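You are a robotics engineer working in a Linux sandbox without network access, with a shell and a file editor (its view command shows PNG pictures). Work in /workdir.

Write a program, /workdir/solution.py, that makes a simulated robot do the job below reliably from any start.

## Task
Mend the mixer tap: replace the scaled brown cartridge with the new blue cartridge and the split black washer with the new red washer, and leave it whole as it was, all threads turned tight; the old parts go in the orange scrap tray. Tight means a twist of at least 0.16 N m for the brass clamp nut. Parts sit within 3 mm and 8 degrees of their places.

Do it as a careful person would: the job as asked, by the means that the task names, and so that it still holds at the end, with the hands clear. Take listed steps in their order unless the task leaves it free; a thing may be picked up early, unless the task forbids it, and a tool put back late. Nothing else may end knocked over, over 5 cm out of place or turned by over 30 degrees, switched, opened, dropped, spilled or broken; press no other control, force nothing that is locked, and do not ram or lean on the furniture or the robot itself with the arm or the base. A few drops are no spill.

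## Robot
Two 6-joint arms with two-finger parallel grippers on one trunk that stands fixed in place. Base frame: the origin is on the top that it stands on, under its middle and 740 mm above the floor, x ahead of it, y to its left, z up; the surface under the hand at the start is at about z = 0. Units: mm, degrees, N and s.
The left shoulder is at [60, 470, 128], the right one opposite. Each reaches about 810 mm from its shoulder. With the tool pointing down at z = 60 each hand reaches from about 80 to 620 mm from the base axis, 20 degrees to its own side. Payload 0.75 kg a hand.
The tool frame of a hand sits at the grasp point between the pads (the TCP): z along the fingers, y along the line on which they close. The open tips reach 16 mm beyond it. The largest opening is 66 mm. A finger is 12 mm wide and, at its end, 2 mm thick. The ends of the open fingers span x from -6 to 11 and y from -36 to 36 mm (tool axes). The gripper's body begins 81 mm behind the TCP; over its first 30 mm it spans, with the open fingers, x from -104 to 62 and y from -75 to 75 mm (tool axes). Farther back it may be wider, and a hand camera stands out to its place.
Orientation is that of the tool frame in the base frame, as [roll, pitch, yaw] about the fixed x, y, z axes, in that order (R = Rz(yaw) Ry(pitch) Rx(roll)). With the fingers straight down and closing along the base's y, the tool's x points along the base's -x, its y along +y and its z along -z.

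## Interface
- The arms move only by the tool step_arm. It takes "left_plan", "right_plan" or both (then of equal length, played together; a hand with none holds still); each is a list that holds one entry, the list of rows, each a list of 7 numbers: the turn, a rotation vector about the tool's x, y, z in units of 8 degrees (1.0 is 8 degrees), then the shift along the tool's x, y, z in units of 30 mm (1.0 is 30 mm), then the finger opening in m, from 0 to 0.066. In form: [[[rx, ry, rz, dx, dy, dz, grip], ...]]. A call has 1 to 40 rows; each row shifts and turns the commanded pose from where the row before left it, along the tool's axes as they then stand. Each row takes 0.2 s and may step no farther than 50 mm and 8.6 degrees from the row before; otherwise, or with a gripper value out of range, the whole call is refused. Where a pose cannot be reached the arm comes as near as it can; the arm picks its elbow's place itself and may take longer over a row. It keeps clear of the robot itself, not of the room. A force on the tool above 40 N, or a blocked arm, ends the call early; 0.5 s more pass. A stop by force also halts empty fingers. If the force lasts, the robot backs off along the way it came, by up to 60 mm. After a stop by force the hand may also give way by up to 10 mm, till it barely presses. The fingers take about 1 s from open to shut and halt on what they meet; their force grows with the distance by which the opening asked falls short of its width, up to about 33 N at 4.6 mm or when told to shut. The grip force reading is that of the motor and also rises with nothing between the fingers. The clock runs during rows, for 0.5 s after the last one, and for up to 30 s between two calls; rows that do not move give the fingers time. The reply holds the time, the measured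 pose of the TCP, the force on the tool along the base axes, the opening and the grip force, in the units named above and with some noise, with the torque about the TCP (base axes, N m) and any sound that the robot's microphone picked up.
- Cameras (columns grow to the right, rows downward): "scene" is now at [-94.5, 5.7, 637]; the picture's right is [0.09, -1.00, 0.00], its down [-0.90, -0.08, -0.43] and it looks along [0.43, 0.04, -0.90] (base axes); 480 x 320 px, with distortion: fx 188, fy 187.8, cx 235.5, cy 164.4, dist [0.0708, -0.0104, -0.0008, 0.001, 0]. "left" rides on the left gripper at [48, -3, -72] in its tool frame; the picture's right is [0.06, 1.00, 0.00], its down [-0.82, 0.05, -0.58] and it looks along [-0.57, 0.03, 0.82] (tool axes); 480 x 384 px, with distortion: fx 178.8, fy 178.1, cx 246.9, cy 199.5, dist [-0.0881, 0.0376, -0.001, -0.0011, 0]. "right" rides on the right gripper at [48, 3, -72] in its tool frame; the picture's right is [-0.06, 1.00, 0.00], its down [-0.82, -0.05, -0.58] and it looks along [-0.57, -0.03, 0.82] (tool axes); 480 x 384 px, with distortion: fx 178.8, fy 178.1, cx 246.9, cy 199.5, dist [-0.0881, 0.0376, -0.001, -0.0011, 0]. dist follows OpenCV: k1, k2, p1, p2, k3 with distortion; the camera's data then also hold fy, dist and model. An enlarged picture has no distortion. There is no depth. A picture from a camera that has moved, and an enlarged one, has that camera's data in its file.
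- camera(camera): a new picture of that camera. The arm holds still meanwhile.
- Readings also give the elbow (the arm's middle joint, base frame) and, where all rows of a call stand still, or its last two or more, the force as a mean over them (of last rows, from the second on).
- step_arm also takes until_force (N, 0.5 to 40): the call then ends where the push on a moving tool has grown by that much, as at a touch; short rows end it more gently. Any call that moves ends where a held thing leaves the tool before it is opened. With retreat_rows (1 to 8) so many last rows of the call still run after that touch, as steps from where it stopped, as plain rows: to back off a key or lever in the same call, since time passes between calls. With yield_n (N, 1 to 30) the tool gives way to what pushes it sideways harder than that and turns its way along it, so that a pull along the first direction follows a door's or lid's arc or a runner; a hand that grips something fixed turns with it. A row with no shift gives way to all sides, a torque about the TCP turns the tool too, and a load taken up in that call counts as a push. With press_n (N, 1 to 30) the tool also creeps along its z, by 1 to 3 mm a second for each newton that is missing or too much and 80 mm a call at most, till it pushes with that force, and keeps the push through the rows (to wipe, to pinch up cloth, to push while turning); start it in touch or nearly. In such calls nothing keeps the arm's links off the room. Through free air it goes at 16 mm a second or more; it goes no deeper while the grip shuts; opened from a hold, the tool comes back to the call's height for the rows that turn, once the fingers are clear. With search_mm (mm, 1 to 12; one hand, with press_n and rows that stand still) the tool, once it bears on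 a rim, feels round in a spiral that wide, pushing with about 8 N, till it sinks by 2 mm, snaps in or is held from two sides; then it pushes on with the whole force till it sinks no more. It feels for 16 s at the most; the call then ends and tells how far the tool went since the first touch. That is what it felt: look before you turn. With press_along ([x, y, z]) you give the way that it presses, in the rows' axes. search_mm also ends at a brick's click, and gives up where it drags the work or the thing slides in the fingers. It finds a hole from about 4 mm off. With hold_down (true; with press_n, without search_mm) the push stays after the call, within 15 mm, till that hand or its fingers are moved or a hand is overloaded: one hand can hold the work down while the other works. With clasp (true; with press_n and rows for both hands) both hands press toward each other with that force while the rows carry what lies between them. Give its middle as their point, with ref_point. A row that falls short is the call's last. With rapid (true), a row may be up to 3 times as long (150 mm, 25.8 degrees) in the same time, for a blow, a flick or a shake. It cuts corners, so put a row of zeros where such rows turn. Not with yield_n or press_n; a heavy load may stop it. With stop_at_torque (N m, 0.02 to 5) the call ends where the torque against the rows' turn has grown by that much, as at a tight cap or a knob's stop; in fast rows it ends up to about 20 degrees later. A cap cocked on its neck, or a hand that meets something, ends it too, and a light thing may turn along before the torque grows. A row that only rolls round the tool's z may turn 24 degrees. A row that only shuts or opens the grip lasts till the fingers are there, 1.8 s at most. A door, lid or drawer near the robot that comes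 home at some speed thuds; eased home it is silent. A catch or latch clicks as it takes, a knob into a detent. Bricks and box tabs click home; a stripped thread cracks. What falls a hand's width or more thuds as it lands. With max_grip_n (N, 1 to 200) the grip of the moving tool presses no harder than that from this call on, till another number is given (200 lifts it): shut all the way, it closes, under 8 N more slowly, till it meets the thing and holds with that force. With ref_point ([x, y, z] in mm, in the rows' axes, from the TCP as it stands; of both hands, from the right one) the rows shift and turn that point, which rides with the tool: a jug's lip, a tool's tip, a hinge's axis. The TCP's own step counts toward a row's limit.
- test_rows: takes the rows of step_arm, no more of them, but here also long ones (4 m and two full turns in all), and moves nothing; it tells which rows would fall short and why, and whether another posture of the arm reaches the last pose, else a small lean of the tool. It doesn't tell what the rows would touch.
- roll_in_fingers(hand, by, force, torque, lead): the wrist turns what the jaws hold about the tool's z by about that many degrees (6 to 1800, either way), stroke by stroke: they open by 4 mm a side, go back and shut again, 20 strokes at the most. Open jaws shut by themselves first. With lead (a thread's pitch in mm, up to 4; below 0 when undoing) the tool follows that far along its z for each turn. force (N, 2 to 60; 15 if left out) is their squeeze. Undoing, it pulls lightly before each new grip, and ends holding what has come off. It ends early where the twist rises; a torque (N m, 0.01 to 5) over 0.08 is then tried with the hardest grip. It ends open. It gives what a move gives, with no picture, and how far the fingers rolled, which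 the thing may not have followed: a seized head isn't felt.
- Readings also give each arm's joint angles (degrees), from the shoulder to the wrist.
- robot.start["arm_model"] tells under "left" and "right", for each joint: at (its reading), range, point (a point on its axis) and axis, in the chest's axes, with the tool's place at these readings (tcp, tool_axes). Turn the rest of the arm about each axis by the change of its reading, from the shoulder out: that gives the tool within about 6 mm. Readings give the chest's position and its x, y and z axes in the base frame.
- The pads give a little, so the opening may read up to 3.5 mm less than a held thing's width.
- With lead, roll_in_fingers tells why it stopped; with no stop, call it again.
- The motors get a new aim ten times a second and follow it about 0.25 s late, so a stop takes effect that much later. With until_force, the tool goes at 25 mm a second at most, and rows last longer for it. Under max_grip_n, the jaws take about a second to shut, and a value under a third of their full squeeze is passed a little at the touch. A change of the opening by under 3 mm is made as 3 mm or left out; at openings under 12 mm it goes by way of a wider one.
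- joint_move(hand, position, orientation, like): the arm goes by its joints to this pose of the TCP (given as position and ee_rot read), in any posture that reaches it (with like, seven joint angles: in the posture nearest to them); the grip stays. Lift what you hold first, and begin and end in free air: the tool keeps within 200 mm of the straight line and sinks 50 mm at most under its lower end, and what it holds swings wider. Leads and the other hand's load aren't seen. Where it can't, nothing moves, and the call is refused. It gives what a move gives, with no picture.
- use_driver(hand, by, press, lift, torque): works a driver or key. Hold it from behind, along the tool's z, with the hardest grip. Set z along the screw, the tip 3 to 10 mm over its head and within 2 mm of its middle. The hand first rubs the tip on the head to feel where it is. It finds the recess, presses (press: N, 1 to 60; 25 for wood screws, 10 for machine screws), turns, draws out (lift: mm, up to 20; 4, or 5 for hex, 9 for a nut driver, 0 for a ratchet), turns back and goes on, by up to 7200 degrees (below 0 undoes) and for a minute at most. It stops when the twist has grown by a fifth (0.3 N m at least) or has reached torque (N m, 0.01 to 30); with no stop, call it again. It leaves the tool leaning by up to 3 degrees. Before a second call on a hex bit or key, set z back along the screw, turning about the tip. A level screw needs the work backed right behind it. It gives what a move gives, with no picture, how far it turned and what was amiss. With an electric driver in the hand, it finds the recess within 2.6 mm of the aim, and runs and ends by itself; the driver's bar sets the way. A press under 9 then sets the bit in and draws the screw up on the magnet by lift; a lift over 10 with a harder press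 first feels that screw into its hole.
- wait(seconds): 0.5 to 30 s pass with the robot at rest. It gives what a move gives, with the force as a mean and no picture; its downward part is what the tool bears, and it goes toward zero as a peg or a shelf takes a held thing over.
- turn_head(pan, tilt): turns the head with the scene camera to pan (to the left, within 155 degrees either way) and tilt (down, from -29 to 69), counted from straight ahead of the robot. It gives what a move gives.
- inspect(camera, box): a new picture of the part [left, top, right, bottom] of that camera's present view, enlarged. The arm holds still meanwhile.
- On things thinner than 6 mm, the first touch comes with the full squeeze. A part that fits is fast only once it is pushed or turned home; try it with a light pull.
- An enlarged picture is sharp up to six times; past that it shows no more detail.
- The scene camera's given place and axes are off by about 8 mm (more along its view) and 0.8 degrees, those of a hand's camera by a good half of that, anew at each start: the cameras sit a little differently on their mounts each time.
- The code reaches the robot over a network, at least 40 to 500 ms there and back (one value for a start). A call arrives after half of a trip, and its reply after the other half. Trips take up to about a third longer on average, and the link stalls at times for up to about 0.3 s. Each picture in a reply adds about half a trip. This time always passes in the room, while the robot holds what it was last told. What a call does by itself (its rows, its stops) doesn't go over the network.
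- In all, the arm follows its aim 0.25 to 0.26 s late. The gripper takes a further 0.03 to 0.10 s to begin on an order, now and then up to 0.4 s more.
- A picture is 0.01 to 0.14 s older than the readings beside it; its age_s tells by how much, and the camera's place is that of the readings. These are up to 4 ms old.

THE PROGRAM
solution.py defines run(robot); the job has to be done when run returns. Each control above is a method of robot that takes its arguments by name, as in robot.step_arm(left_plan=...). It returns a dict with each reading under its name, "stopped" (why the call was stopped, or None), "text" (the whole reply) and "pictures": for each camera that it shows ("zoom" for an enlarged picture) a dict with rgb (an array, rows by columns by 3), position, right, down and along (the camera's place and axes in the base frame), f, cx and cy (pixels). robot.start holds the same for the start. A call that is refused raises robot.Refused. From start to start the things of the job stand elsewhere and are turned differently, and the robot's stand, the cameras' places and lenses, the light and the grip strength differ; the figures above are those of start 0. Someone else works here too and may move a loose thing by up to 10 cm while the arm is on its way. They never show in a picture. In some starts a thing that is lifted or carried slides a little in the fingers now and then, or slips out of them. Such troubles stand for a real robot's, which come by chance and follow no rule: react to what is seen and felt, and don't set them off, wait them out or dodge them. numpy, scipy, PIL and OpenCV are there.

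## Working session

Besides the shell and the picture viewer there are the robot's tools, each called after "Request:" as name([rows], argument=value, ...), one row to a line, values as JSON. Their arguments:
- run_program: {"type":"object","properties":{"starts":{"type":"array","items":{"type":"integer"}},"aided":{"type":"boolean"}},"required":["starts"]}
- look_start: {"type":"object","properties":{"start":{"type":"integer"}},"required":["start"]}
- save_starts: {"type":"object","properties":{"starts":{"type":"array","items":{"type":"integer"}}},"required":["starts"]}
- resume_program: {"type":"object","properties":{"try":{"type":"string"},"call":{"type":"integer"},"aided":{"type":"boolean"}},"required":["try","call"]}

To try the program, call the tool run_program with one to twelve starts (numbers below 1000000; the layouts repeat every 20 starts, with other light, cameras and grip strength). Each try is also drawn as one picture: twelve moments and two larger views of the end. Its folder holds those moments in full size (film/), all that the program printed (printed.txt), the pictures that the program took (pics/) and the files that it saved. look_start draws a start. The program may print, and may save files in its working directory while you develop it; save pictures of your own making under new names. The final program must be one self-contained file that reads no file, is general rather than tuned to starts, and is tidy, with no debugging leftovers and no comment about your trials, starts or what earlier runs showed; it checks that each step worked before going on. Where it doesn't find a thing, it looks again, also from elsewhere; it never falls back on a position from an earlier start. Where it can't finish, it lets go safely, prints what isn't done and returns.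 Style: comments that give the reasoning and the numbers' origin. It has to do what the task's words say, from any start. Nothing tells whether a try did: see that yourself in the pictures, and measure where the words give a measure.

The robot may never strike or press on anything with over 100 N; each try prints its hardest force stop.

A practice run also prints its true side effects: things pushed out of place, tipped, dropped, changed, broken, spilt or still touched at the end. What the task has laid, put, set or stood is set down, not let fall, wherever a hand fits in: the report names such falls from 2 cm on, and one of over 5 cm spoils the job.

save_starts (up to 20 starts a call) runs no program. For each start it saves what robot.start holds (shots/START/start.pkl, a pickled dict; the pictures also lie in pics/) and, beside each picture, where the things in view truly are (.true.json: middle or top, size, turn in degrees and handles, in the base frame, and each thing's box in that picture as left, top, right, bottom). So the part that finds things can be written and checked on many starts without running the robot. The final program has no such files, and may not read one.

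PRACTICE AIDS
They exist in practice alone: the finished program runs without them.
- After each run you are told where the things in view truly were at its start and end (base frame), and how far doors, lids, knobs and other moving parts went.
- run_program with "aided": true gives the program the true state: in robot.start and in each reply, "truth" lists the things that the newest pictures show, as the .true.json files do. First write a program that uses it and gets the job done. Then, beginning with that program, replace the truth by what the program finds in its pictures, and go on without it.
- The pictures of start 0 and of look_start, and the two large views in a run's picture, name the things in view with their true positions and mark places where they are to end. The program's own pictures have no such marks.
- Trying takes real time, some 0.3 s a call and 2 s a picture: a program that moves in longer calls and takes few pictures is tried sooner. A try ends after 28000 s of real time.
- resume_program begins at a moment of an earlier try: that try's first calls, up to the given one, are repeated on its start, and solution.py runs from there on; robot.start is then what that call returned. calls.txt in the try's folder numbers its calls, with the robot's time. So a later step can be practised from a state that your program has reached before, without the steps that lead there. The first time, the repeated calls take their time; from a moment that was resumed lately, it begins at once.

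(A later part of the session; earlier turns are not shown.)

```bash
cd /workdir && ls && cat mk.sh && wc -l s*.py dev.py && cat s1_arm.py
```

```text
__pycache__
a2.py
b1.py
b2.py
b3.py
body.py
dev.py
devlog.py
dims.py
dv.py
ed.py
final.py
lg.sh
lib1.py
mk.sh
mont.py
off.py
old
ov.py
pc.py
pics
pre.py
runs
s1_arm.py
s2_view.py
s3_parts.py
s4_room.py
s5_bench.py
s6_job.py
sh.py
shots
sl.sh
solution.py
start0
t1.py
t2.py
tr.sh
#!/bin/bash
cd /workdir; cat s1_arm.py s2_view.py s3_parts.py s4_room.py s5_bench.py s6_job.py > final.py
if [ "$1" = final ]; then cp final.py solution.py; else cat final.py dev.py > solution.py; fi
python3 -m py_compile solution.py && python3 -m pyflakes final.py 2>/dev/null; true
   272 s1_arm.py
   310 s2_view.py
   142 s3_parts.py
    82 s4_room.py
   528 s5_bench.py
   386 s6_job.py
     7 sh.py
  1826 solution.py
   106 dev.py
  3659 total
import cv2
import numpy as np
from scipy.ndimage import map_coordinates
from scipy.optimize import least_squares
from scipy.spatial import cKDTree
from scipy.spatial.transform import Rotation

# Lengths are in mm, angles in degrees, forces in N and torques in N m throughout.
UP = np.array([0.0, 0.0, 1.0])
FINGERS_DOWN = np.diag([-1.0, 1.0, -1.0])
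TIP = 16.0                                    # the fingertips reach this far beyond the TCP
PAD_X = 3.2                                   # the middle of the fingertips along the tool's x
WIDE = 66.0                                   # largest opening
CRUISE = 205.0                                # at this height of the TCP a held part clears the tap
FIRM = 200                                    # this limit on the grip force lifts it


class Trouble(Exception):
    """A step did not work."""


class Unclear(Trouble):
    """The picture does not show how a part lies in the fingers."""


def turn(vector):
    return Rotation.from_rotvec(vector, degrees=True).as_matrix()


def angles(matrix):
    return Rotation.from_matrix(matrix).as_rotvec(degrees=True)


def spin(yaw):
    return turn(UP * yaw)


def upright(yaw):
    """Tool axes with the fingers straight down, turned by yaw about the vertical."""
    return spin(yaw) @ FINGERS_DOWN


def heading(matrix):
    return np.degrees(np.arctan2(matrix[1, 0] - matrix[0, 1], matrix[0, 0] + matrix[1, 1]))


def wrap(angle):
    return (angle + 180.0) % 360.0 - 180.0


def at_height(point, z):
    return np.array([point[0], point[1], z], float)


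# ---------------------------------------------------------------------------------------------
# The arms
# ---------------------------------------------------------------------------------------------

class Arm:
    """One arm, steered in joint space so that its friction and softness can be allowed for.

    Places are kept as the motors read them, which is repeatable to about 0.5 mm. The axes of the
    hand are corrected by `skew` (offsets of the three wrist joints) and the camera's seat on the
    hand by `eye_R` and `eye_p`; all are measured with the hand camera before the work begins.
    """

    JOINTS = [0, 1, 3, 4, 5, 6]               # the readings list a seventh joint that never moves
    PLAY = np.array([0.2, 0.78, 0.28, 0.17, 0.22, 0.25])   # by which friction makes a joint trail
    STIFFNESS = np.array([43.0, 265.0, 227.0, 10.0, 37.0, 10.0])   # of the joints, N m per radian
    NEAR_ENOUGH = np.array([0.03, 0.03, 0.04, 0.1, 0.1, 0.15])     # about 0.3 mm at the fingertips
    HAND = 200.0                              # from the wrist to the TCP
    STRETCH = 597.0                           # shoulder to wrist; the arm is straight at 606
    # The joints' ranges less a margin; the wrist also stays bent, as it locks up when straight.
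    LEAST, MOST = np.array([[-168, -98, 8, -100, 15, -168], [168, 65, 172, 100, 120, 168]])

    def __init__(self, robot, side):
        self.robot, self.side = robot, side
        start = robot.start
        model, chest = start["arm_model"][side], np.array(start["chest position"])
        self.model_q = np.array(model["at"])[self.JOINTS]
        self.points = np.array(model["point"])[self.JOINTS] + chest
        self.axes = np.array(model["axis"])[self.JOINTS]
        self.axes /= np.linalg.norm(self.axes, axis=1)[:, None]
        self.model_p = np.array(model["tcp"]) + chest
        self.model_R = Rotation.from_matrix(np.array(model["tool_axes"]).T).as_matrix()
        self.shoulder = self.points[1]
        self.way = self.axes[0][2]            # the left arm counts its turns the other way round
        self.skew = np.zeros(6)
        self.snapped = False                  # set when a push fit is heard to snap home
        self.read(start)
        self.aim = self.q.copy()              # the joint command, as far as it can be known
        self.grip, self.squeeze = WIDE, FIRM
        self.holding = None
        self.lens = start["pictures"][side]
        self.lens_R = self.read_R.T @ camera_axes(self.lens)
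        self.lens_p = np.array([47.4, -2.7 * np.sign(self.shoulder[1]), -71.3])
        # Pictures and readings place the hand up to 1 mm apart, always the same way.
        self.lens_shift = np.array(self.lens["position"]) - self.read_R @ self.lens_p - self.p
        self.eye_R, self.eye_p = self.lens_R, self.lens_p

    def chain(self, q):
        """TCP, tool axes and Jacobian (per degree) at the joint readings q."""
        R, shift, axes, points = np.eye(3), np.zeros(3), [], []
        for step, axis, point in zip(turn(self.axes * (q - self.model_q)[:, None]),
                                     self.axes, self.points):
            axes.append(R @ axis)
            points.append(R @ point + shift)
            shift = shift + R @ (point - step @ point)
            R = R @ step
        p, axes = R @ self.model_p + shift, np.array(axes)
        return p, R @ self.model_R, np.r_[np.radians(np.cross(axes, p - np.array(points))).T, axes.T]

    def joints_for(self, p, R, q, skew):
        for _ in range(40):
            here, _, jacobian = self.chain(q)
            error = np.r_[p - here, angles(R @ self.chain(q + skew)[1].T)]
            if np.abs(error).max() < 0.005:
                break
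            step = np.linalg.solve(jacobian, error)
            q = q + step * min(1.0, 15.0 / np.abs(step).max())
        return np.r_[q[:5], wrap(q[5])]

    def note_pose(self, p, read_R, rough_q):
        self.p, self.read_R = p, read_R
        self.q = self.joints_for(p, read_R, rough_q, 0.0)
        self.R = self.chain(self.q + self.skew)[1]
        self.pose = Pose(p, self.R)
        self.yaw = heading(self.R @ FINGERS_DOWN)

    def read(self, reply):
        side = self.side
        self.note_pose(np.array(reply[side + "_position"], float),
                       Rotation.from_euler("xyz", reply[side + "_ee_rot"], degrees=True).as_matrix(),
                       np.array(reply[side + "_joint angles"], float)[self.JOINTS])
        self.force = np.array(reply[side + "_force"], float)
        self.twist = reply[side + "_moment"][2]
        self.opening = reply[side + "_opening"]
        self.stopped = reply["stopped"]
        self.snapped |= any("snap" in line for line in reply["text"].splitlines() if "heard" in line)

    def overreach(self, p, R=FINGERS_DOWN):
        """By how much the wrist would have to lie too far from the shoulder (below 0: in reach)."""
        axis = (self.read_R @ self.R.T @ R)[:, 2]
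        return np.linalg.norm(p - self.HAND * axis - self.shoulder) - self.STRETCH

    def in_reach(self, p, R):
        """R, leant away from the shoulder by as little as it takes to reach p."""
        across = np.cross(p - self.shoulder, UP)
        step = turn(0.25 * across / np.linalg.norm(across))
        for _ in range(160):
            if self.overreach(p, R) <= 0:
                return R
            R = step @ R
        raise Trouble("a place is out of the %s arm's reach" % self.side)

    def reaches(self, p, R):
        """Whether the joints get the hand there, and to the cruising height above it.

        At full stretch short moves end up to 5 mm off, which is too much just over the table.
        """
        if self.overreach(p, R) > (0 if p[2] > 80 else -10):
            return False
        bearing = np.degrees(np.arctan2(p[1] - self.shoulder[1], p[0] - self.shoulder[0]))
        q = np.array([bearing * self.way, 20, 80, 0, 70, (bearing - heading(R @ FINGERS_DOWN)) * self.way])
        for place in (p, at_height(p, CRUISE)):
            q = self.joints_for(place, self.in_reach(place, R), q, self.skew)
            if (q < self.LEAST).any() or (q > self.MOST).any():
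                return False
        return True

    def send(self, rows, **options):
        """Plays rows; a stop leaves the command where the arm has got to."""
        while rows:
            self.read(self.robot.step_arm(**{self.side + "_plan": [rows[:40]]}, **options))
            rows = rows[40:]
            if self.stopped:
                self.aim = self.q.copy()
                if "left the tool" in self.stopped:               # time for the fingers to shut
                    self.read({**self.robot.wait(seconds=1.5), "stopped": self.stopped})
                break
        if self.holding and self.opening < self.holding.least_width:
            part, self.holding = self.holding, None
            part.pose, part.sure, part.on_tap = Pose(at_height(self.p, 0)), False, False
            raise Trouble("the %s slipped out of the fingers" % part.name)

    def rows_to(self, q, pace):
        """Rows along the straight line from the present command to the joint command q."""
        (p, R, _), (end, end_R, _) = self.chain(self.aim), self.chain(q)
        # The hand turns the way that the last joint's range allows, which may be the long way.
        rough = (q[0] - self.aim[0] - q[5] + self.aim[5]) * self.way
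        swing = rough + wrap(heading(end_R @ R.T) - rough)
        lean, first = angles(spin(-swing) @ end_R @ R.T), R
        count = int(max(np.linalg.norm(end - p) / pace, (abs(swing) + np.linalg.norm(lean)) / 8)) + 1
        rows = []
        for k in range(1, count + 1):
            next_R = spin(swing * k / count) @ turn(lean * k / count) @ first
            rows.append([*(angles(R.T @ next_R) / 8), *(R.T @ (end - p) / count / 30),
                         self.grip / 1000])
            R = next_R
        return [[float(value) for value in row] for row in rows]

    def still(self, count):
        return [[0.0] * 6 + [self.grip / 1000]] * count

    def move(self, p, yaw=None, pace=30.0, push=None, dare=0.85):
        """One straight move, pace mm a row. yaw is a heading or a full set of tool axes.

        Each joint that has to turn is commanded further by its play. With push (the hand touches
        something) it is also commanded further by what that downward force bends it, so that the
        hand presses straight and does not tip.
        """
        p = np.array(p, float)
        yaw = self.R if yaw is None else yaw
        R = self.in_reach(p, upright(yaw) if np.ndim(yaw) == 0 else yaw)
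        before = self.q
        seed = np.r_[before[:5], before[5] + wrap(self.yaw - heading(R @ FINGERS_DOWN)) * self.way]
        goal = self.joints_for(p, R, seed, self.skew)
        jacobian = self.chain(goal)[2]
        lag = np.clip(self.aim - before, -self.PLAY, self.PLAY)
        rate = np.linalg.solve(jacobian, np.r_[p - self.p, angles(R @ self.R.T)])
        rate[5] = goal[5] - before[5]
        way = np.sign(rate)
        needed = np.maximum(np.abs(goal - before), np.abs(rate)) > self.NEAR_ENOUGH
        aim = np.where(needed, goal + way * np.maximum(way * lag, dare * self.PLAY), before + lag)
        if push:
            aim = aim - np.degrees(np.degrees(jacobian[2]) / 1000 * push / self.STIFFNESS)
        rows = self.rows_to(aim, pace) + self.still(0 if push is None else 1)
        self.aim = aim
        self.send(rows)
        if push is None:
            if self.stopped:
                raise Trouble("the %s arm was stopped on its way" % self.side)
            # In free air whatever exceeds the play is sag, so the believed command drops it.
            gone = self.q - before
            sliding = (np.abs(gone) > 0.4 * self.PLAY) & (gone * way > 0)
            self.aim = self.q + np.where(sliding, way * self.PLAY,
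                                         np.clip(aim - self.q, -self.PLAY, self.PLAY))

    def settle(self, p, yaw=None, within=0.6, pace=30.0):
        """Moves until the hand is that near p sideways; the height may be off 2.5 times as much."""
        yaw = self.R if yaw is None else yaw
        R = self.in_reach(p, upright(yaw) if np.ndim(yaw) == 0 else yaw)
        for attempt in range(10):
            off = np.abs((self.p - p) * [1, 1, 0.4]).max()
            if off < within and np.abs(angles(R @ self.R.T)).max() < 0.3 + within / 3:
                return
            self.move(p, R, pace, dare=0.85 if attempt == 0 else 0.55)

    def line_up(self, p, R):
        """Comes down onto p by short moves, so that no joint has to turn back to go on down."""
        for _ in range(3):
            self.settle(p + UP * 9, R, 0.8)
            for height in (4, 0):
                self.move(p + UP * height, R, pace=4)
            if np.hypot(*(self.p - p)[:2]) < 0.7:
                return

    def fingers(self, opening, force=None):
        """Opens or shuts. The command first comes back to where the hand is, or it would creep on."""
        rows = self.rows_to(self.q, 10.0)
        self.aim, self.grip, self.squeeze = self.q.copy(), opening, force or self.squeeze
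        self.send(rows + self.still(2), max_grip_n=self.squeeze)

    def look(self, points=None):
        """An enlarged picture of these points, or the camera's whole view."""
        box = frame(self.lens, self.R @ self.eye_R, self.p + self.R @ self.eye_p, points)
        picture = self.robot.inspect(camera=self.side, box=box)["pictures"]["zoom"]
        read_R = camera_axes(picture) @ self.lens_R.T   # the picture tells where the hand is by now
        self.note_pose(np.array(picture["position"]) - read_R @ self.lens_p - self.lens_shift, read_R, self.q)
        return View(picture, self.R @ self.eye_R, self.p + self.R @ self.eye_p, self)
```

```bash
cd /workdir && cat s2_view.py
```

```text
# ---------------------------------------------------------------------------------------------
# Seeing: outlines of known shapes are fitted to the edges in a picture
# ---------------------------------------------------------------------------------------------

def camera_axes(picture):
    axes = np.array([picture["right"], picture["down"], picture["along"]], float).T
    return Rotation.from_matrix(axes).as_matrix()


def frame(lens, R, p, points):
    """The box of a camera's view that holds the points, in that view's proportions."""
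    height, width = lens["rgb"].shape[:2]
    if points is None:
        return [0, 0, width, height]
    local = (np.asarray(points, float) - p) @ R
    flat = local[:, :2] / np.maximum(local[:, 2:], 10.0)
    r2 = np.minimum((flat ** 2).sum(1, keepdims=True), 2.0)
    flat = flat * (1 + lens["dist"][0] * r2 + lens["dist"][1] * r2 ** 2)
    size = np.array([width, height], float)
    pixels = np.clip(flat * lens["f"] + [lens["cx"], lens["cy"]], 0, size)
    part = size * np.clip((np.ptp(pixels, axis=0) / size).max(), 1 / 6, 1)   # sharp up to 6 times
    corner = np.clip((pixels.min(0) + pixels.max(0) - part) / 2, 0, size - part)
    return [int(value) for value in np.r_[corner, corner + part]]


def block(centre, half, low, high):
    return np.array([[centre[0] + x, centre[1] + y, z]
                     for x in (-half, half) for y in (-half, half) for z in (low, high)])


# Weights of red, green and blue that make a colour stand out from grey.
TINTS = {"red": (1.0, -1.0, 0.0), "blue": (-1.0, 0.0, 1.0), "brass": (0.5, 0.5, -1.0),
         "orange": (1.0, 0.0, -1.0)}


class View:
    """An enlarged picture (these have no distortion) with its camera's axes R and place p."""

    def __init__(self, picture, R, p, arm=None):
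        self.rgb = picture["rgb"].astype(np.float32)
        self.f, self.centre = picture["f"], np.array([picture["cx"], picture["cy"]])
        self.R, self.p = R, p
        self.size = np.array(self.rgb.shape[1::-1])
        self.hand = None if arm is None else (arm.p, arm.R, arm.opening, arm.q)
        self.layers = {}

    def project(self, points):
        local = (points - self.p) @ self.R
        return self.centre + self.f * local[..., :2] / np.maximum(local[..., 2:], 1.0)

    def rays(self, pixels):
        flat = (np.atleast_2d(pixels) - self.centre) / self.f
        return np.c_[flat, np.ones(len(flat))] @ self.R.T

    def on_level(self, pixels, z):
        rays = self.rays(pixels)
        return self.p + rays * ((z - self.p[2]) / rays[:, 2:])

    def scale(self, point):
        """Pixels per mm at a point."""
        return self.f / max((point - self.p) @ self.R[:, 2], 10.0)

    def layer(self, tint, blur=1.0):
        """How much of a tint each pixel has, whatever the light; grey is 0.

        "light", "dark" and "any" (an edge of either sense) go by the logarithm of the brightness,
        and "rough" by how much that varies nearby, which sets chrome off from the table.
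        """
        if (tint, blur) not in self.layers:
            rgb = cv2.GaussianBlur(self.rgb, (0, 0), 0.8)
            if tint in TINTS:
                # Most of any picture is grey table or steel, which gives the colour of the light.
                cast = np.median((rgb / (rgb.mean(2, keepdims=True) + 1)).reshape(-1, 3)[::7], 0)
                cast = np.clip(cast, 0.8, 1.2)
                rgb = np.minimum(rgb / cast, 255 / cast.max())     # a white glint stays white
                value = rgb @ np.float32(TINTS[tint]) / (rgb.mean(2) * 2 + 25)
            else:
                value = np.log(rgb.mean(2) + 15) * (-0.6 if tint == "dark" else 0.6)
            if tint == "rough":
                value = cv2.GaussianBlur(value, (0, 0), 1.0)
                value = cv2.morphologyEx(value, cv2.MORPH_GRADIENT, np.ones((5, 5)))
                value = cv2.morphologyEx(value, cv2.MORPH_CLOSE, np.ones((15, 15)))
            self.layers[tint, blur] = cv2.GaussianBlur(value.astype(np.float32), (0, 0), blur)
        return self.layers[tint, blur]

    def sample(self, layer, pixels):
        return map_coordinates(layer, [pixels[..., 1], pixels[..., 0]], order=1, mode="nearest")

    def shows(self, points):
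        """Which points lie in the picture and not behind a finger."""
        pixels = self.project(points)
        seen = ((pixels > 3) & (pixels < self.size - 4)).all(1)
        if self.hand is not None:
            p, R, opening, _ = self.hand
            along = np.linspace(0, 1, 60)[:, None, None]
            x, y, z = np.moveaxis((points + along * (self.p - points) - p) @ R, -1, 0)
            back, out = TIP + 2 - z, np.abs(y) - opening / 2
            # A finger is a wedge that widens backwards from its tip.
            seen &= ~((back > 0) & (np.abs(x - PAD_X) < 7 + 0.4 * back)
                      & (out > 0.8) & (out < 5 + 0.6 * back)).any(0)
        return seen

    def blobs(self, tint, level, least):
        """(middle, area, pixels) of each patch of a tint that has at least so many pixels."""
        layer = self.layer(tint, 0.5)
        count, labels, stats, middles = cv2.connectedComponentsWithStats(
            (layer > np.median(layer) + level).astype(np.uint8))
        return [(middles[k], stats[k, 4], np.argwhere(labels == k)[:, ::-1])
                for k in range(1, count) if stats[k, 4] >= least]


def oval(radius, stretch=(1, 1), middle=(0, 0)):
    """Corners of a circle, about 1 mm apart; a radius below 0 runs the other way, for a bore."""
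    turns = np.linspace(0, 2 * np.pi, max(48, int(6 * abs(radius))), False) * np.sign(radius)
    return np.c_[np.cos(turns), np.sin(turns), 0 * turns] * [*stretch, 1] * abs(radius) + [*middle, 0]


def oblong(half_x, half_y, count):
    corners = np.array([[1, -1, 0], [1, 1, 0], [-1, 1, 0], [-1, -1, 0]]) * [half_x, half_y, 0]
    return np.concatenate([np.linspace(a, b, count, False)
                           for a, b in zip(corners, np.roll(corners, -1, 0))])


class Shape:
    """The edges of a thing in its own frame: origin under its axis, x to its front, z up.

    walls: (ring, low, high, tint, crease). The rims and flanks that bound the tint are used, and
        where crease names a tint also the fold between the top and the wall that is in view.
    lines: (from, to, outward, tint).
    solids: (bore radius, radius, low, high), whatever may hide an edge.
    """

    def __init__(self, walls=(), lines=(), solids=(), spacing=1.2):
        self.walls, self.lines, self.solids, self.spacing = walls, lines, solids, spacing

    def outline(self, eye):
        """Points, tangents, outward directions and tints of the edges that are seen from eye."""
        found = []

        def add(points, tangents, outward, tint):
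            found.append((points, np.broadcast_to(tangents, points.shape),
                          np.broadcast_to(outward, points.shape), np.full(len(points), tint, "U6")))

        def line(a, b, outward, tint):
            a, b = np.array(a, float), np.array(b, float)
            count = max(3, int(np.linalg.norm(b - a) / self.spacing))
            add(a + ((np.arange(count) + 0.5) / count)[:, None] * (b - a), b - a, outward, tint)

        for ring, low, high, tint, crease in self.walls:
            along = np.roll(ring, -1, 0) - ring
            rim, out = ring + along / 2, np.cross(along, UP)
            facing = ((eye - rim) * out).sum(1) > 0
            for z, face in ((high, 1), (low, -1))[:1 + (high > low)]:
                end_on = (eye[2] - z) * face > 0
                bounds, folds = facing != end_on, facing & end_on
                outward = out / np.linalg.norm(out, axis=1)[:, None] + UP * face
                add(rim[bounds] + UP * z, along[bounds], outward[bounds], tint)
                if crease:
                    add(rim[folds] + UP * z, along[folds], out[folds], crease)
            if high > low:
                for k in np.flatnonzero(facing != np.roll(facing, 1)):
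                    line(ring[k] + UP * low, ring[k] + UP * high, out[k] + out[k - 1], tint)
        for a, b, outward, tint in self.lines:
            line(a, b, np.array(outward, float), tint)
        points, tangents, outward, tints = (np.concatenate(part) for part in zip(*found))
        sight = (eye - points) / np.linalg.norm(eye - points, axis=1)[:, None]
        path = points + np.arange(1.0, 130.0, 1.0)[:, None, None] * sight
        across, height = np.hypot(path[..., 0], path[..., 1]), path[..., 2]
        seen = np.ones(len(points), bool)
        for bore, radius, low, high in self.solids:
            seen &= ~((across >= bore + 0.3 * (bore > 0)) & (across < radius - 0.3)
                      & (height > low + 0.3) & (height < high - 0.3)).any(0)
        return points[seen], tangents[seen], outward[seen], tints[seen]


class Pose:
    """Where a thing is. match is the share of its outline that was found there."""

    def __init__(self, p, R=None, match=0.0):
        self.p, self.R, self.match = np.array(p, float), np.eye(3) if R is None else R, match

    def __call__(self, points):
        return self.p + np.asarray(points, float) @ self.R.T

    def __matmul__(self, inner):
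        return Pose(self(inner.p), self.R @ inner.R, inner.match)

    def sees(self, other):
        """The other pose in this one's frame."""
        return Pose((other.p - self.p) @ self.R, self.R.T @ other.R, other.match)

    def raised(self, z):
        return Pose(self.p + UP * z, self.R, self.match)

    def swung(self, vector, point):
        """Turned by a rotation vector about a point."""
        return Pose(point + turn(vector) @ (self.p - point), turn(vector) @ self.R)

    def plumb(self, z):
        """The upright pose whose axis meets this one's at the height z."""
        return Pose(self([0, 0, z]) - UP * z, spin(self.yaw), self.match)

    @property
    def yaw(self):
        return heading(self.R)

    @property
    def tilt(self):
        return np.degrees(np.arccos(np.clip(self.R[2, 2], -1, 1)))

    @property
    def towards_top(self):
        """The heading in which a lying thing's top points."""
        return np.degrees(np.arctan2(self.R[1, 2], self.R[0, 2]))


def visible_edges(view, shape, pose):
    """A shape's edge points (in its own frame), with pixels, outward normals and tints."""
    points, tangents, outward, tints = shape.outline((view.p - pose.p) @ pose.R)
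    pixels = view.project(pose(points))
    along = view.project(pose(points + 0.01 * tangents)) - pixels
    normals = along[:, ::-1] * [1, -1] / (np.linalg.norm(along, axis=1)[:, None] + 1e-12)
    normals *= np.sign(((view.project(pose(points + 0.01 * outward)) - pixels) * normals).sum(1))[:, None]
    seen = view.shows(pose(points))
    return points[seen], pixels[seen], normals[seen], tints[seen]


def contrast(view, pixels, normals, tints, blur, gap):
    """How much the tint falls outwards across each edge point; pixels is (..., points, 2)."""
    result = np.zeros(pixels.shape[:-1], np.float32)
    for tint in set(tints):
        own, layer = tints == tint, view.layer(tint, blur)
        here, step = pixels[..., own, :], normals[own] * gap
        fall = view.sample(layer, here - step) - view.sample(layer, here + step)
        result[..., own] = np.abs(fall) if tint == "any" else fall
    return result


def variants(pose, yaws=(0,), heights=(0,)):
    """The pose turned about its own axis, and shifted along it."""
    return [Pose(pose([0, 0, z]), pose.R @ spin(yaw)) for yaw in yaws for z in heights]


def search(view, shape, guesses, reach, doubts=0.0):
    """The pose within reach of a guess, sideways, at which the outline stands out best."""
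    scale = view.scale(guesses[0].p)
    step = max(1.2 / scale, reach * np.clip(len(guesses) / 400, 1 / 22, 1 / 4))   # bounds the work
    grid = np.arange(-int(reach / step), int(reach / step) + 1) * step
    shifts = np.array([[x, y, 0] for x in grid for y in grid if np.hypot(x, y) <= reach])
    blur = round(max(1.0, 0.6 * step * scale), 1)
    best = Pose(guesses[0].p, guesses[0].R, -1.0)
    for guess, doubt in zip(guesses, np.broadcast_to(doubts, len(guesses))):
        points, _, normals, tints = visible_edges(view, shape, guess)
        if len(points) < 10:
            continue
        some = slice(None, None, len(points) // 130 + 1)
        pixels = view.project(guess(points[some]) + shifts[:, None])
        fall = contrast(view, pixels, normals[some], tints[some], blur, blur)
        score = (np.sign(fall) * np.sqrt(np.minimum(np.abs(fall) / 0.12, 1))).mean(1)
        if score.max() - doubt > best.match:
            best = Pose(guess.p + shifts[score.argmax()], guess.R, score.max() - doubt)
    return best


def fit(view, shape, pose, shift, tilt, yaw=0.01, about=None, start=None, reaches=(2.5, 1.2, 0.6, 0.5)):
    """Draws the outline from start (or pose) onto the nearest edges, looking less far each round.

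    shift, tilt and yaw say how far pose is expected to be off, in the frame `about`. A seventh
    unknown is by how many pixels the blur of the picture makes a tinted thing look larger.
    """
    spread = np.r_[np.broadcast_to(shift, 3), np.broadcast_to(tilt, 2), yaw, 0.7]
    middle = pose(shape.outline((view.p - pose.p) @ pose.R)[0].mean(0))
    about, scale = about or Pose(middle), view.scale(middle)

    def moved(change):
        swung = pose.swung(about.R @ (change * spread)[3:6], about.p)
        return Pose(swung.p + about.R @ (change * spread)[:3], swung.R)

    change, match = np.zeros(7), 0.0
    if start is not None:
        change[3:6] = angles(start.R @ pose.R.T) @ about.R / spread[3:6]
        change[:3] = (start.p - moved(change).p) @ about.R / spread[:3]
    for reach in reaches:
        points, pixels, normals, tints = visible_edges(view, shape, moved(change))
        span = max(reach * scale, 2.0)
        steps = np.arange(-span - 0.5, span + 0.75, 0.5)
        fall = contrast(view, pixels + steps[:, None, None] * normals, normals, tints, 0.6, 1.2)
        peak = np.clip((fall * (1 - 0.4 * (steps[:, None] / span) ** 2)).argmax(0), 1, len(steps) - 2)
        before, top, after = (fall[peak + k, np.arange(len(points))] for k in (-1, 0, 1))
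        offset = steps[peak] + np.clip(0.25 * (before - after)
                                       / np.minimum(before - 2 * top + after, -1e-6), -1, 1)
        clear = (top > 0.02) & (np.abs(offset) < span)
        if clear.sum() < 10:
            return Pose(pose.p, pose.R)
        edge, weight = (pixels + offset[:, None] * normals)[clear], np.minimum(top[clear] / 0.08, 1)
        soft, bloat = max(0.7, span / 4), spread[6] * (tints[clear] != "any")

        def misfit(trial):
            return ((view.project(moved(trial)(points[clear])) - edge) * normals[clear]).sum(1) + trial[6] * bloat

        def cost(trial):
            off = misfit(trial)
            return np.r_[np.sign(off) * soft * np.sqrt(weight * np.log1p((off / soft) ** 2)), 2 * trial]

        change = least_squares(cost, change, method="lm", xtol=1e-4, ftol=1e-4).x
        match = (np.abs(misfit(change)) < max(1.0, 0.3 * scale)).sum() / len(points)
    result = moved(change)
    result.match = match
    return result
```

```bash
cd /workdir && cat s3_parts.py s4_room.py dev.py
```

```text
# ---------------------------------------------------------------------------------------------
# The things of the job
# ---------------------------------------------------------------------------------------------

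def finger_shape():
    """The open fingertips as the hand camera sees them, in the tool frame."""
    lines = []
    for side in (-1, 1):
        y = side * WIDE / 2
        lines += [((7.3, y, TIP), (-0.5, y, TIP), (0, -side, 0), "dark"),
                  ((-2.2, y + side * 0.2, 14), (-14.6, y + side * 3.6, -20), (-1, -side, 0), "dark"),
                  ((8.7, y + side * 2.9, 14), (12.7, y + side * 11.5, -6), (1, 0, 0), "dark")]
    return Shape(lines=lines, spacing=0.7)


def washer_shape(tint, opening=WIDE):
    """A ring that the fingers squash grows a quarter as much the other way."""
    squash = max(0.0, 1 - (opening + 0.4) / 32)
    walls = [(oval(radius, (1 + squash / 4, 1 - squash)), 0.7, 7.1, tint, None) for radius in (16, -10.1)]
    return Shape(walls, solids=[(10.1 * (1 + squash / 4), 16 * (1 - squash), 0.7, 7.1)])


def cartridge_shape(body, bare=0.0):
    """A cartridge with a body of this tint that is covered up to the height bare."""
    walls = [(oblong(3.8, 3.8, 8), 66.4, 81.6, "brass", "brass"),
             (oval(9.45), 50.3 if bare < 50 else 65.4, 65.4, "any", None)]
    if bare < 50:
        walls.append((oval(14.75), bare, 50, body, None))
    return Shape(walls, solids=[(0, 14.75, 0, 50), (0, 9.45, 50, 65.6), (0, 4.1, 65, 82)])


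def cap_shape(radius, bore, height, tint, crease):
    """The nut or the shroud: open below, with a hole for the cartridge's neck above."""
    return Shape([(oval(radius), 0, height - 0.55, tint, crease), (oval(bore), 0, 0.1, "any", None),
                  (oval(10.2), height, height, "any", "any")], solids=[(0, radius, 0, height - 0.55)])


FINGERS = finger_shape()
# The chrome handle has no sure edges but those of its two dots; blue is to the left of its front.
DOT_X, DOT_Y = 7.4, 4.0
HANDLE = Shape([(oval(2.42, middle=(DOT_X, DOT_Y)), 21, 21, "blue", "blue"),
                (oval(2.42, middle=(DOT_X, -DOT_Y)), 21, 21, "red", "red")])
STEM = Shape([(oblong(3.8, 3.8, 8), 81.6, 81.6, "brass", "brass")])
# The pale arrow over the cartridge's rib and the root of that rib, which stand out from the blue.
MARK = Shape(lines=[((15, 2.6 * y, 44.5), (15, 0, 32.5), (0, -y, 0), "blue") for y in (-1, 1)]
             + [((15, -y, z), (15, y, z), (0, 0, -1), "blue") for y, z in ((2.4, 44.8), (2.8, 31))],
             solids=[(0, 15, 0, 50)], spacing=0.7)
# The threaded neck of the tap, in the tap's frame.
NECK = Shape([(oval(18.1), 97.5, 97.5, "brass", None)], solids=[])
TRAY = Shape([(oblong(75, 55, 40), 24, 24, "orange", None)])
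# The leaflet stands as a tent; its frame lies at the middle of its front foot.
LEAFLET = Shape(lines=[((0, -210, 0), (0, 210, 0), (1, 0, 0), "light")]
                + [((0, 210 * y, 0), (-55, 210 * y, 150), (0, y, 0), "light") for y in (-1, 1)], spacing=5)


class Part:
    """A loose thing: its size, the height of its foot in the tap and how it is gripped.

    tips is how far above its foot the fingertips take it, and twists by how much the camera's side
    of the hand may be turned from its front (None if it is round). cue is what gives it away from
    afar: a tint, how much of it, at what height, and the least and largest area in mm2. It counts
    as seen where the share `enough` of its outline is found.
    """

    def __init__(self, name, shape, radius, height, seat, tips, cue, squeeze=FIRM, twists=None,
                 enough=0.4, lever=0):
        self.name, self.shape, self.radius, self.height, self.seat = name, shape, radius, height, seat
        self.tips, self.cue, self.squeeze, self.twists, self.enough = tips, cue, squeeze, twists, enough
        # The pads give by up to 3.5 mm, and rubber by a quarter of its width.
        self.least_width = 2 * radius - 6 if squeeze == FIRM else 1.2 * radius
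        self.middle = UP * min(height / 2, 40)
        self.cloud = np.concatenate([pillar(radius, height)] + [slab(radius, lever, 12, height)] * (lever > 0))
        self.pose = None                      # where it is on the table or in the tray
        self.held = None                      # its pose in the tool frame
        self.seated = None                    # its pose in the whole tap
        self.on_tap = False
        self.sure = True                      # False when it may have moved or fallen over

    def postures(self, view, guess):
        """How it may rest near the guess after a fall: upright, on its head or on its side."""
        p, lying = at_height(guess(self.middle), 0), []
        # Reflections and the tray's rim mislead the coarse search, so each direction is fitted as well.
        for way in [guess.towards_top] if 45 < guess.tilt < 135 else range(0, 360, 30):
            sides = [spin(way + yaw) @ turn([0, 90, 0]) for yaw in (-10, 0, 10)]
            rough = search(view, self.shape, [Pose(p + UP * self.radius - R @ self.middle, R) for R in sides], 42)
            lying.append(fit(view, self.shape, rough, (5, 5, 2), 0.4, 8, reaches=(4, 2.5, 1.2, 0.6)))
        standing = [Pose(p, spin(guess.yaw))]
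        if 30 < self.height < 50:
            standing.append(Pose(p + UP * self.height, turn([180, 0, 0])))
        return [search(view, self.shape, [pose], 36) for pose in standing] + [max(lying, key=lambda pose: pose.match)]


def pillar(radius, height):
    ring = oval(radius)[::6]
    return np.concatenate([ring + UP * z for z in np.linspace(0, height, int(height / 10) + 2)])


def slab(start, end, half, height):
    """Points on the top of a box, and half way up its sides."""
    x, y = (np.linspace(a, b, int((b - a) / 10) + 2) for a, b in ((start, end), (-half, half)))
    return np.array([[a, b, z] for a in x for b in y for z in (height / 2, height)])


def dot_pairs(view, z):
    """Pixels of each blue dot that has a red one beside it, if they lie on the level z."""
    area = (2.4 * view.scale(view.on_level(view.size / 2, z)[0])) ** 2
    blue, red = ([middle for middle, size, _ in view.blobs(tint, level, 0.4 * area) if size < 9 * area]
                 for tint, level in (("blue", 0.08), ("red", 0.12)))
    return [np.array([a, b]) for a in blue for b in red
            if 6 < np.linalg.norm(np.diff(view.on_level([a, b], z), axis=0)) < 10.5]


def squared_up(view, pose):
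    """A cartridge's pose, turned by up to 45 degrees to agree with the square top of its stem."""
    stem = search(view, STEM, variants(pose, range(-42, 45, 6)), 2.0)
    return Pose(pose.p, fit(view, STEM, stem, 1, 0.01, 5, pose, reaches=(0.8, 0.5, 0.5)).R, pose.match)


def hole_shows(view, part, pose, reach):
    """Whether the small hole in the top of the nut or the shroud is seen where this pose has it."""
    hole = Shape([(oval(10.2), part.height, part.height, "any", "any")])
    return search(view, hole, [pose], reach).match > 0.7


def right_way_round(view, part, pose):
    """A lying part looks much the same either way round: a cartridge's stem decides, or a cap's hole."""
    def brass(way):
        return view.sample(view.layer("brass"), view.project(way(np.outer([70, 74, 78], UP)))).mean()

    ways = [pose, pose.swung(UP * 180, pose(UP * min(part.height / 2, 25)))]
    if part.height > 50:
        return max(ways, key=brass)
    facing, averted = sorted(ways, key=lambda way: way.R[:, 2] @ (way.p - view.p))
    return facing if hole_shows(view, part, facing, 7) else averted


def under_dots(blue, red, depth):
    """The pose of a handle, or of the tap, whose origin is that far under these dots."""
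    R = spin(np.degrees(np.arctan2(red[0] - blue[0], blue[1] - red[1])))
    return Pose((blue + red) / 2 - R @ [DOT_X, 0, depth], R)


# ---------------------------------------------------------------------------------------------
# Room for the hand
# ---------------------------------------------------------------------------------------------

class Room:
    """What stands on the table, as points on its surfaces."""

    def __init__(self, things):
        self.things = things
        self.shunned = []                     # (arm, p, R) of grasps that have failed
        # The scene camera's post is a round foot, a block, and a pole that leans back from there.
        pole = pillar(18, 330) @ [[1, 0, 0], [0, 1, 0], [-0.42, 0, 1]] + UP * 100
        self.fixed = {"post": np.concatenate([pillar(49, 52), pillar(46, 72), pillar(32, 102), pole])}

    def add_tap(self, pose):
        """Its base plate, spout, body and stem."""
        self.fixed["tap"] = pose(np.concatenate([slab(-55, 55, 75, 3), slab(25, 107, 13, 64),
                                                 pillar(26, 131), pillar(6, 148)]))

    def add_leaflet(self, pose):
        self.fixed["leaflet"] = pose([[x, y, 265 - 2.75 * abs(x + 96)] for x in np.arange(0, -193, -6)
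                                      for y in np.arange(-215, 216, 14)])

    def points(self, without=()):
        return np.concatenate([cloud for name, cloud in self.fixed.items() if name not in without]
                              + [thing.pose(thing.cloud) for thing in self.things
                                 if thing.pose is not None and thing not in without])

    @staticmethod
    def gap(points, p, R, opening):
        """Distance from the points and the table to the hand.

        The hand is a row of boxes (x from, x to, half of y, z from, z to): four slices of the
        fingers, their rail, the camera, the block that faces it, and the wrist.
        """
        boxes = np.array([(-1.8 - 0.36 * b, 8.2 + 0.2 * b, opening / 2 + 2 + 0.43 * b, TIP - b, TIP - a)
                          for a, b in ((0, 10), (10, 25), (25, 45), (45, 70))]
                         + [(-30, 28, opening / 2 + 30, -80, -54), (-34, 34, 78, -112, -77), (30, 63, 12, -95, -67),
                            (-106, -30, 26, -140, -84), (-45, 45, 45, -240, -100)])
        low, high = boxes[:, [0, 2, 3]] * [1, -1, 1], boxes[:, [1, 2, 4]]
        local = ((points[np.hypot(*(points - p)[:, :2].T) < 260] - p) @ R)[:, None]
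        gaps = np.linalg.norm(np.maximum(np.maximum(low - local, local - high), 0), axis=2)
        return gaps.min(initial=p[2] + np.minimum(low * R[2], high * R[2])[4:].sum(1).min())

    def best(self, arm, options, opening, without=()):
        """Of the hand poses (p, R, cost), the one in reach with most room for its cost, or None."""
        points, best, top = self.points(without), None, -np.inf
        for p, R, cost in sorted(options, key=lambda option: option[2]):
            if 25 - cost <= top:              # more than 25 mm of room is no better
                break
            if any(one is arm and np.linalg.norm(p - old_p) < 20 and np.abs(angles(R @ old_R.T)).max() < 25
                   for one, old_p, old_R in self.shunned):
                continue
            gap = self.gap(points, p, R, opening)
            if gap > 2 and min(gap, 25) - cost > top and arm.reaches(p, R):
                best, top = (p, R), min(gap, 25) - cost
        return best

    def spots(self, part, arms, tap, keep_free=()):
        """Free places on the table for a part, which all these arms reach, the best first.

        Each mm of room, up to 65, is worth 15 mm more of way from the tap.
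        """
        points, near, front = self.points([part]), tap.p, tap.R
        if "leaflet" in self.fixed:           # its place is known least well
            points = np.r_[points, self.fixed["leaflet"] + front[:, 0] * 50]
        points = np.concatenate([points] + [place(pillar(25, 10)) for place in keep_free])
        places = np.array([[x, y, 0.0] for x in range(60, 470, 10) for y in range(-380, 381, 10)])
        for arm in arms:
            span = np.hypot(*(places - arm.shoulder)[:, :2].T)
            places = places[(span > 230) & (span < 570)]
        rim = (part.cloud[part.cloud[:, 2] == part.height] @ front.T)[:, :2]
        gaps = cKDTree(points[:, :2]).query(places[:, None, :2] + rim, distance_upper_bound=70)[0].min(1)
        # The hand's body reaches 62 mm towards the post, so places near that count as narrow.
        gaps = np.minimum(np.minimum(gaps, 65), np.hypot(places[:, 0], places[:, 1]) - 100)
        found = []
        for k in np.argsort(np.linalg.norm(places - near, axis=1) / 15 - gaps):
            if gaps[k] > 22 and all(np.linalg.norm(places[k] - spot.p) > 45 for spot in found):
                found.append(Pose(places[k], front))
        return found[:8]



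# ======== dev hooks ========
import pickle,time,traceback,sys,functools
np.set_printoptions(precision=1,suppress=True,linewidth=250,floatmode='fixed')
LOG=open('log.txt','w');MOV=open('moves.txt','w');REC=[];ST=dict(t=0,depth=0,n=0,truth={},path=[])
def log(*a): print('%4d %5.0f'%(ST['n'],ST['t']),' '*ST['depth'],*a,file=LOG,flush=True)
def short(x):
    if isinstance(x,Part):return x.name
    if isinstance(x,Arm):return x.side[0]
    if isinstance(x,Pose):return 'P%s y%.0f t%.1f m%.2f'%(x.p,x.yaw,x.tilt,x.match)
    if isinstance(x,np.ndarray):return str(x) if x.ndim==1 else 'R%.0f'%heading(x@FINGERS_DOWN)
    if isinstance(x,(Shape,View)):return ''
    if isinstance(x,(tuple,list)):return '('+' '.join(short(y) for y in x)+')'
    if isinstance(x,float):return '%.2f'%x
    return str(x)[:40]
def trace(cls,name):
    f=getattr(cls,name)
    @functools.wraps(f)
    def g(self,*a,**k):
        log('>',name,*[short(x) for x in a]);ST['depth']+=1;ST['path'].append(name+':'+','.join(x.name for x in a if isinstance(x,Part)))
        try:r=f(self,*a,**k)
        except Exception as e:log('!!',name,type(e).__name__,e);raise
        finally:ST['depth']-=1;ST['path'].pop()
        if r is not None:log('<',name,short(r))
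        return r
    setattr(cls,name,g)
for c in(Bench,Job):
    for n,f in list(vars(c).items()):
        if callable(f) and not isinstance(f,staticmethod) and n not in('__init__','travel','sight','scene','measure','tiles','candidates','in_tray','looker','taker','table_grasp','hover','overlook','grasp','hand_for','way_to','at_tap','roll','stroke','grip_nut','grip','let_go','rest','rise','press','run','attempt','leads','plausible','find','on_table','free_of'):trace(c,n)
_fit=fit
def vd(view):return dict(rgb=view.rgb.astype(np.uint8),f=view.f,centre=view.centre,R=view.R,p=view.p,hand=view.hand)
def fit(view,shape,pose,*a,**k):
    r=_fit(view,shape,pose,*a,**k)
    REC.append(dict(v=vd(view),shape=shape.__dict__,guess=ST.get('guess',pose).__dict__.copy(),start=pose.__dict__.copy(),pose=r.__dict__.copy(),args=[x.__dict__ if isinstance(x,Pose) else x for x in a],kw={n:x.__dict__ if isinstance(x,Pose) else x for n,x in k.items()},path='/'.join(ST['path']),n=ST['n'],truth=ST['truth'],opt=ST.get('opt')))
    g=ST.pop('guess',pose);log('fit#%d'%(len(REC)-1),'s%.2f'%pose.match,short(r),'d',r.p-g.p,'rot',angles(r.R@g.R.T))
    return r
_sight=Bench.sight
def sight(self,arm,shape,guess,*a,**k):ST['guess']=guess;ST['opt']=(a,k);return _sight(self,arm,shape,guess,*a,**k)
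Bench.sight=sight
_look=Arm.look
def look(self,*a):
    p0=self.p;v=_look(self,*a);print(ST['n'],self.side[0],'look drift',self.p-p0,file=MOV,flush=True);ST['last']=v;return v
Arm.look=look
_search=search
def search(view,shape,gs,*a,**k):
    r=_search(view,shape,gs,*a,**k);pose=gs[0]
    if shape in(MARK,LEAFLET):
        REC.append(dict(v=vd(view),shape=shape.__dict__,guess=pose.__dict__.copy(),start=pose.__dict__.copy(),pose=r.__dict__.copy(),args=[x.__dict__ if isinstance(x,Pose) else x for x in a],kw={n:x.__dict__ if isinstance(x,Pose) else x for n,x in k.items()},path='/'.join(ST['path'])+'/search',n=ST['n'],truth=ST['truth']));log('search#%d'%(len(REC)-1),short(r))
    return r
_move=Arm.move
def move(self,p,yaw=None,pace=30.,push=None,**k):
    p0=self.p;_move(self,p,yaw,pace,push,**k)
    R=self.in_reach(np.array(p),upright(yaw) if np.ndim(yaw)==0 else yaw) if yaw is not None else self.R
    print(ST['n'],self.side[0],'to',np.array(p),'d',p-p0,'err',self.p-p,'rot',angles(self.R@R.T),'push',push,'F',self.force,'lag',np.array2string(self.aim-self.q,precision=2),file=MOV,flush=True)
    if push is not None:log('push',push,'to',np.array(p),'err',self.p-p,'F',self.force,'op',self.opening)
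Arm.move=move
_lu=Arm.line_up
def line_up(self,p,R):
    n=ST['n'];_lu(self,p,R);log('lined',ST['n']-n,self.p-p)
Arm.line_up=line_up
_fingers=Arm.fingers
def fingers(self,o,f=None):
    p0=self.p;_fingers(self,o,f);print(ST['n'],self.side[0],'fingers',o,'drift',self.p-p0,file=MOV,flush=True)
    if o==0:log('shut',self.side[0],self.opening,'at',self.p,'yaw %.0f'%self.yaw)
Arm.fingers=fingers
_roll=Job.roll
def roll(self,arm,by,**k):
    _roll(self,arm,by,**k)
    if arm.grip==0:log('roll',round(by),'twist',arm.twist,'p',arm.p,'F',arm.force,'q5 %.1f aim %.1f'%(arm.q[5],arm.aim[5]),'op',arm.opening)
Job.roll=roll
import random
INJ=dict(p=0.0,most=1,only=('new cartridge',),rng=None,done=0)
_send=Arm.send
def send(self,rows,**k):
    r=INJ['rng'];h=self.holding
    if h and not k and INJ['done']<INJ['most'] and sum(np.linalg.norm(x[3:6]) for x in rows)*30>15 and (not INJ['only'] or h.name in INJ['only']) and np.hypot(*(self.p-ST['job'].tap[self].p)[:2])>60 and r.random()<INJ['p']:
        INJ['done']+=1;n=r.randrange(len(rows));w=min(.066,(self.opening+6)/1000)
        self.holding=None;_send(self,rows[:n]+[x[:6]+[w] for x in (rows+self.still(3))[n:n+3]]);self.aim=self.q.copy();self.holding=h
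        log('!! INJECT',h.name,self.p,'/'.join(ST['path']));return _send(self,self.still(9))
    _send(self,rows,**k)
Arm.send=send
_init=Job.__init__
def init(self,r):ST['job']=self;_init(self,r)
Job.__init__=init
class Spy:
    def __init__(self,r):self._r=r;self.start=r.start;self.Refused=r.Refused
    def __getattr__(self,n):
        f=getattr(self._r,n)
        def g(**k):
            r=f(**k);ST['n']+=1;ST['t']=r.get('time_s',ST['t'])
            if r.get('stopped'):log('STOP',r['stopped'])
            for l in r['text'].split('\n'):
                if 'heard' in l:log('HEARD',l[:150])
            if r.get('truth') and r.get('pictures'):
                for t in r['truth']:
                    if 'centre' in t:
                        o=ST['truth'].get(t['name']);ST['truth']={**ST['truth'],t['name']:t}
                        if o is None or np.abs(np.subtract(o['centre'],t['centre'])).max()>0.5 or o['tilt']!=t['tilt']:log('    T',t['name'],t['centre'],'y',t['yaw'],'t',t['tilt'],t['foot_top_z'])
            return r
        return g
_run=run
def run(robot):
    t=time.time();INJ['rng']=random.Random(str(robot.start['left_position'])+str(robot.start['right_joint angles'])+str(int(robot.start['pictures']['scene']['rgb'].sum()))+INJ.get('seed',''))
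    try:_run(Spy(robot))
    except Exception:log('Traceback',traceback.format_exc()[-1200:]);print('EXC',traceback.format_exc().split('\n')[-2])
    finally:pickle.dump(REC,open('rec.pkl','wb'));log('END real %.0f'%(time.time()-t))
```

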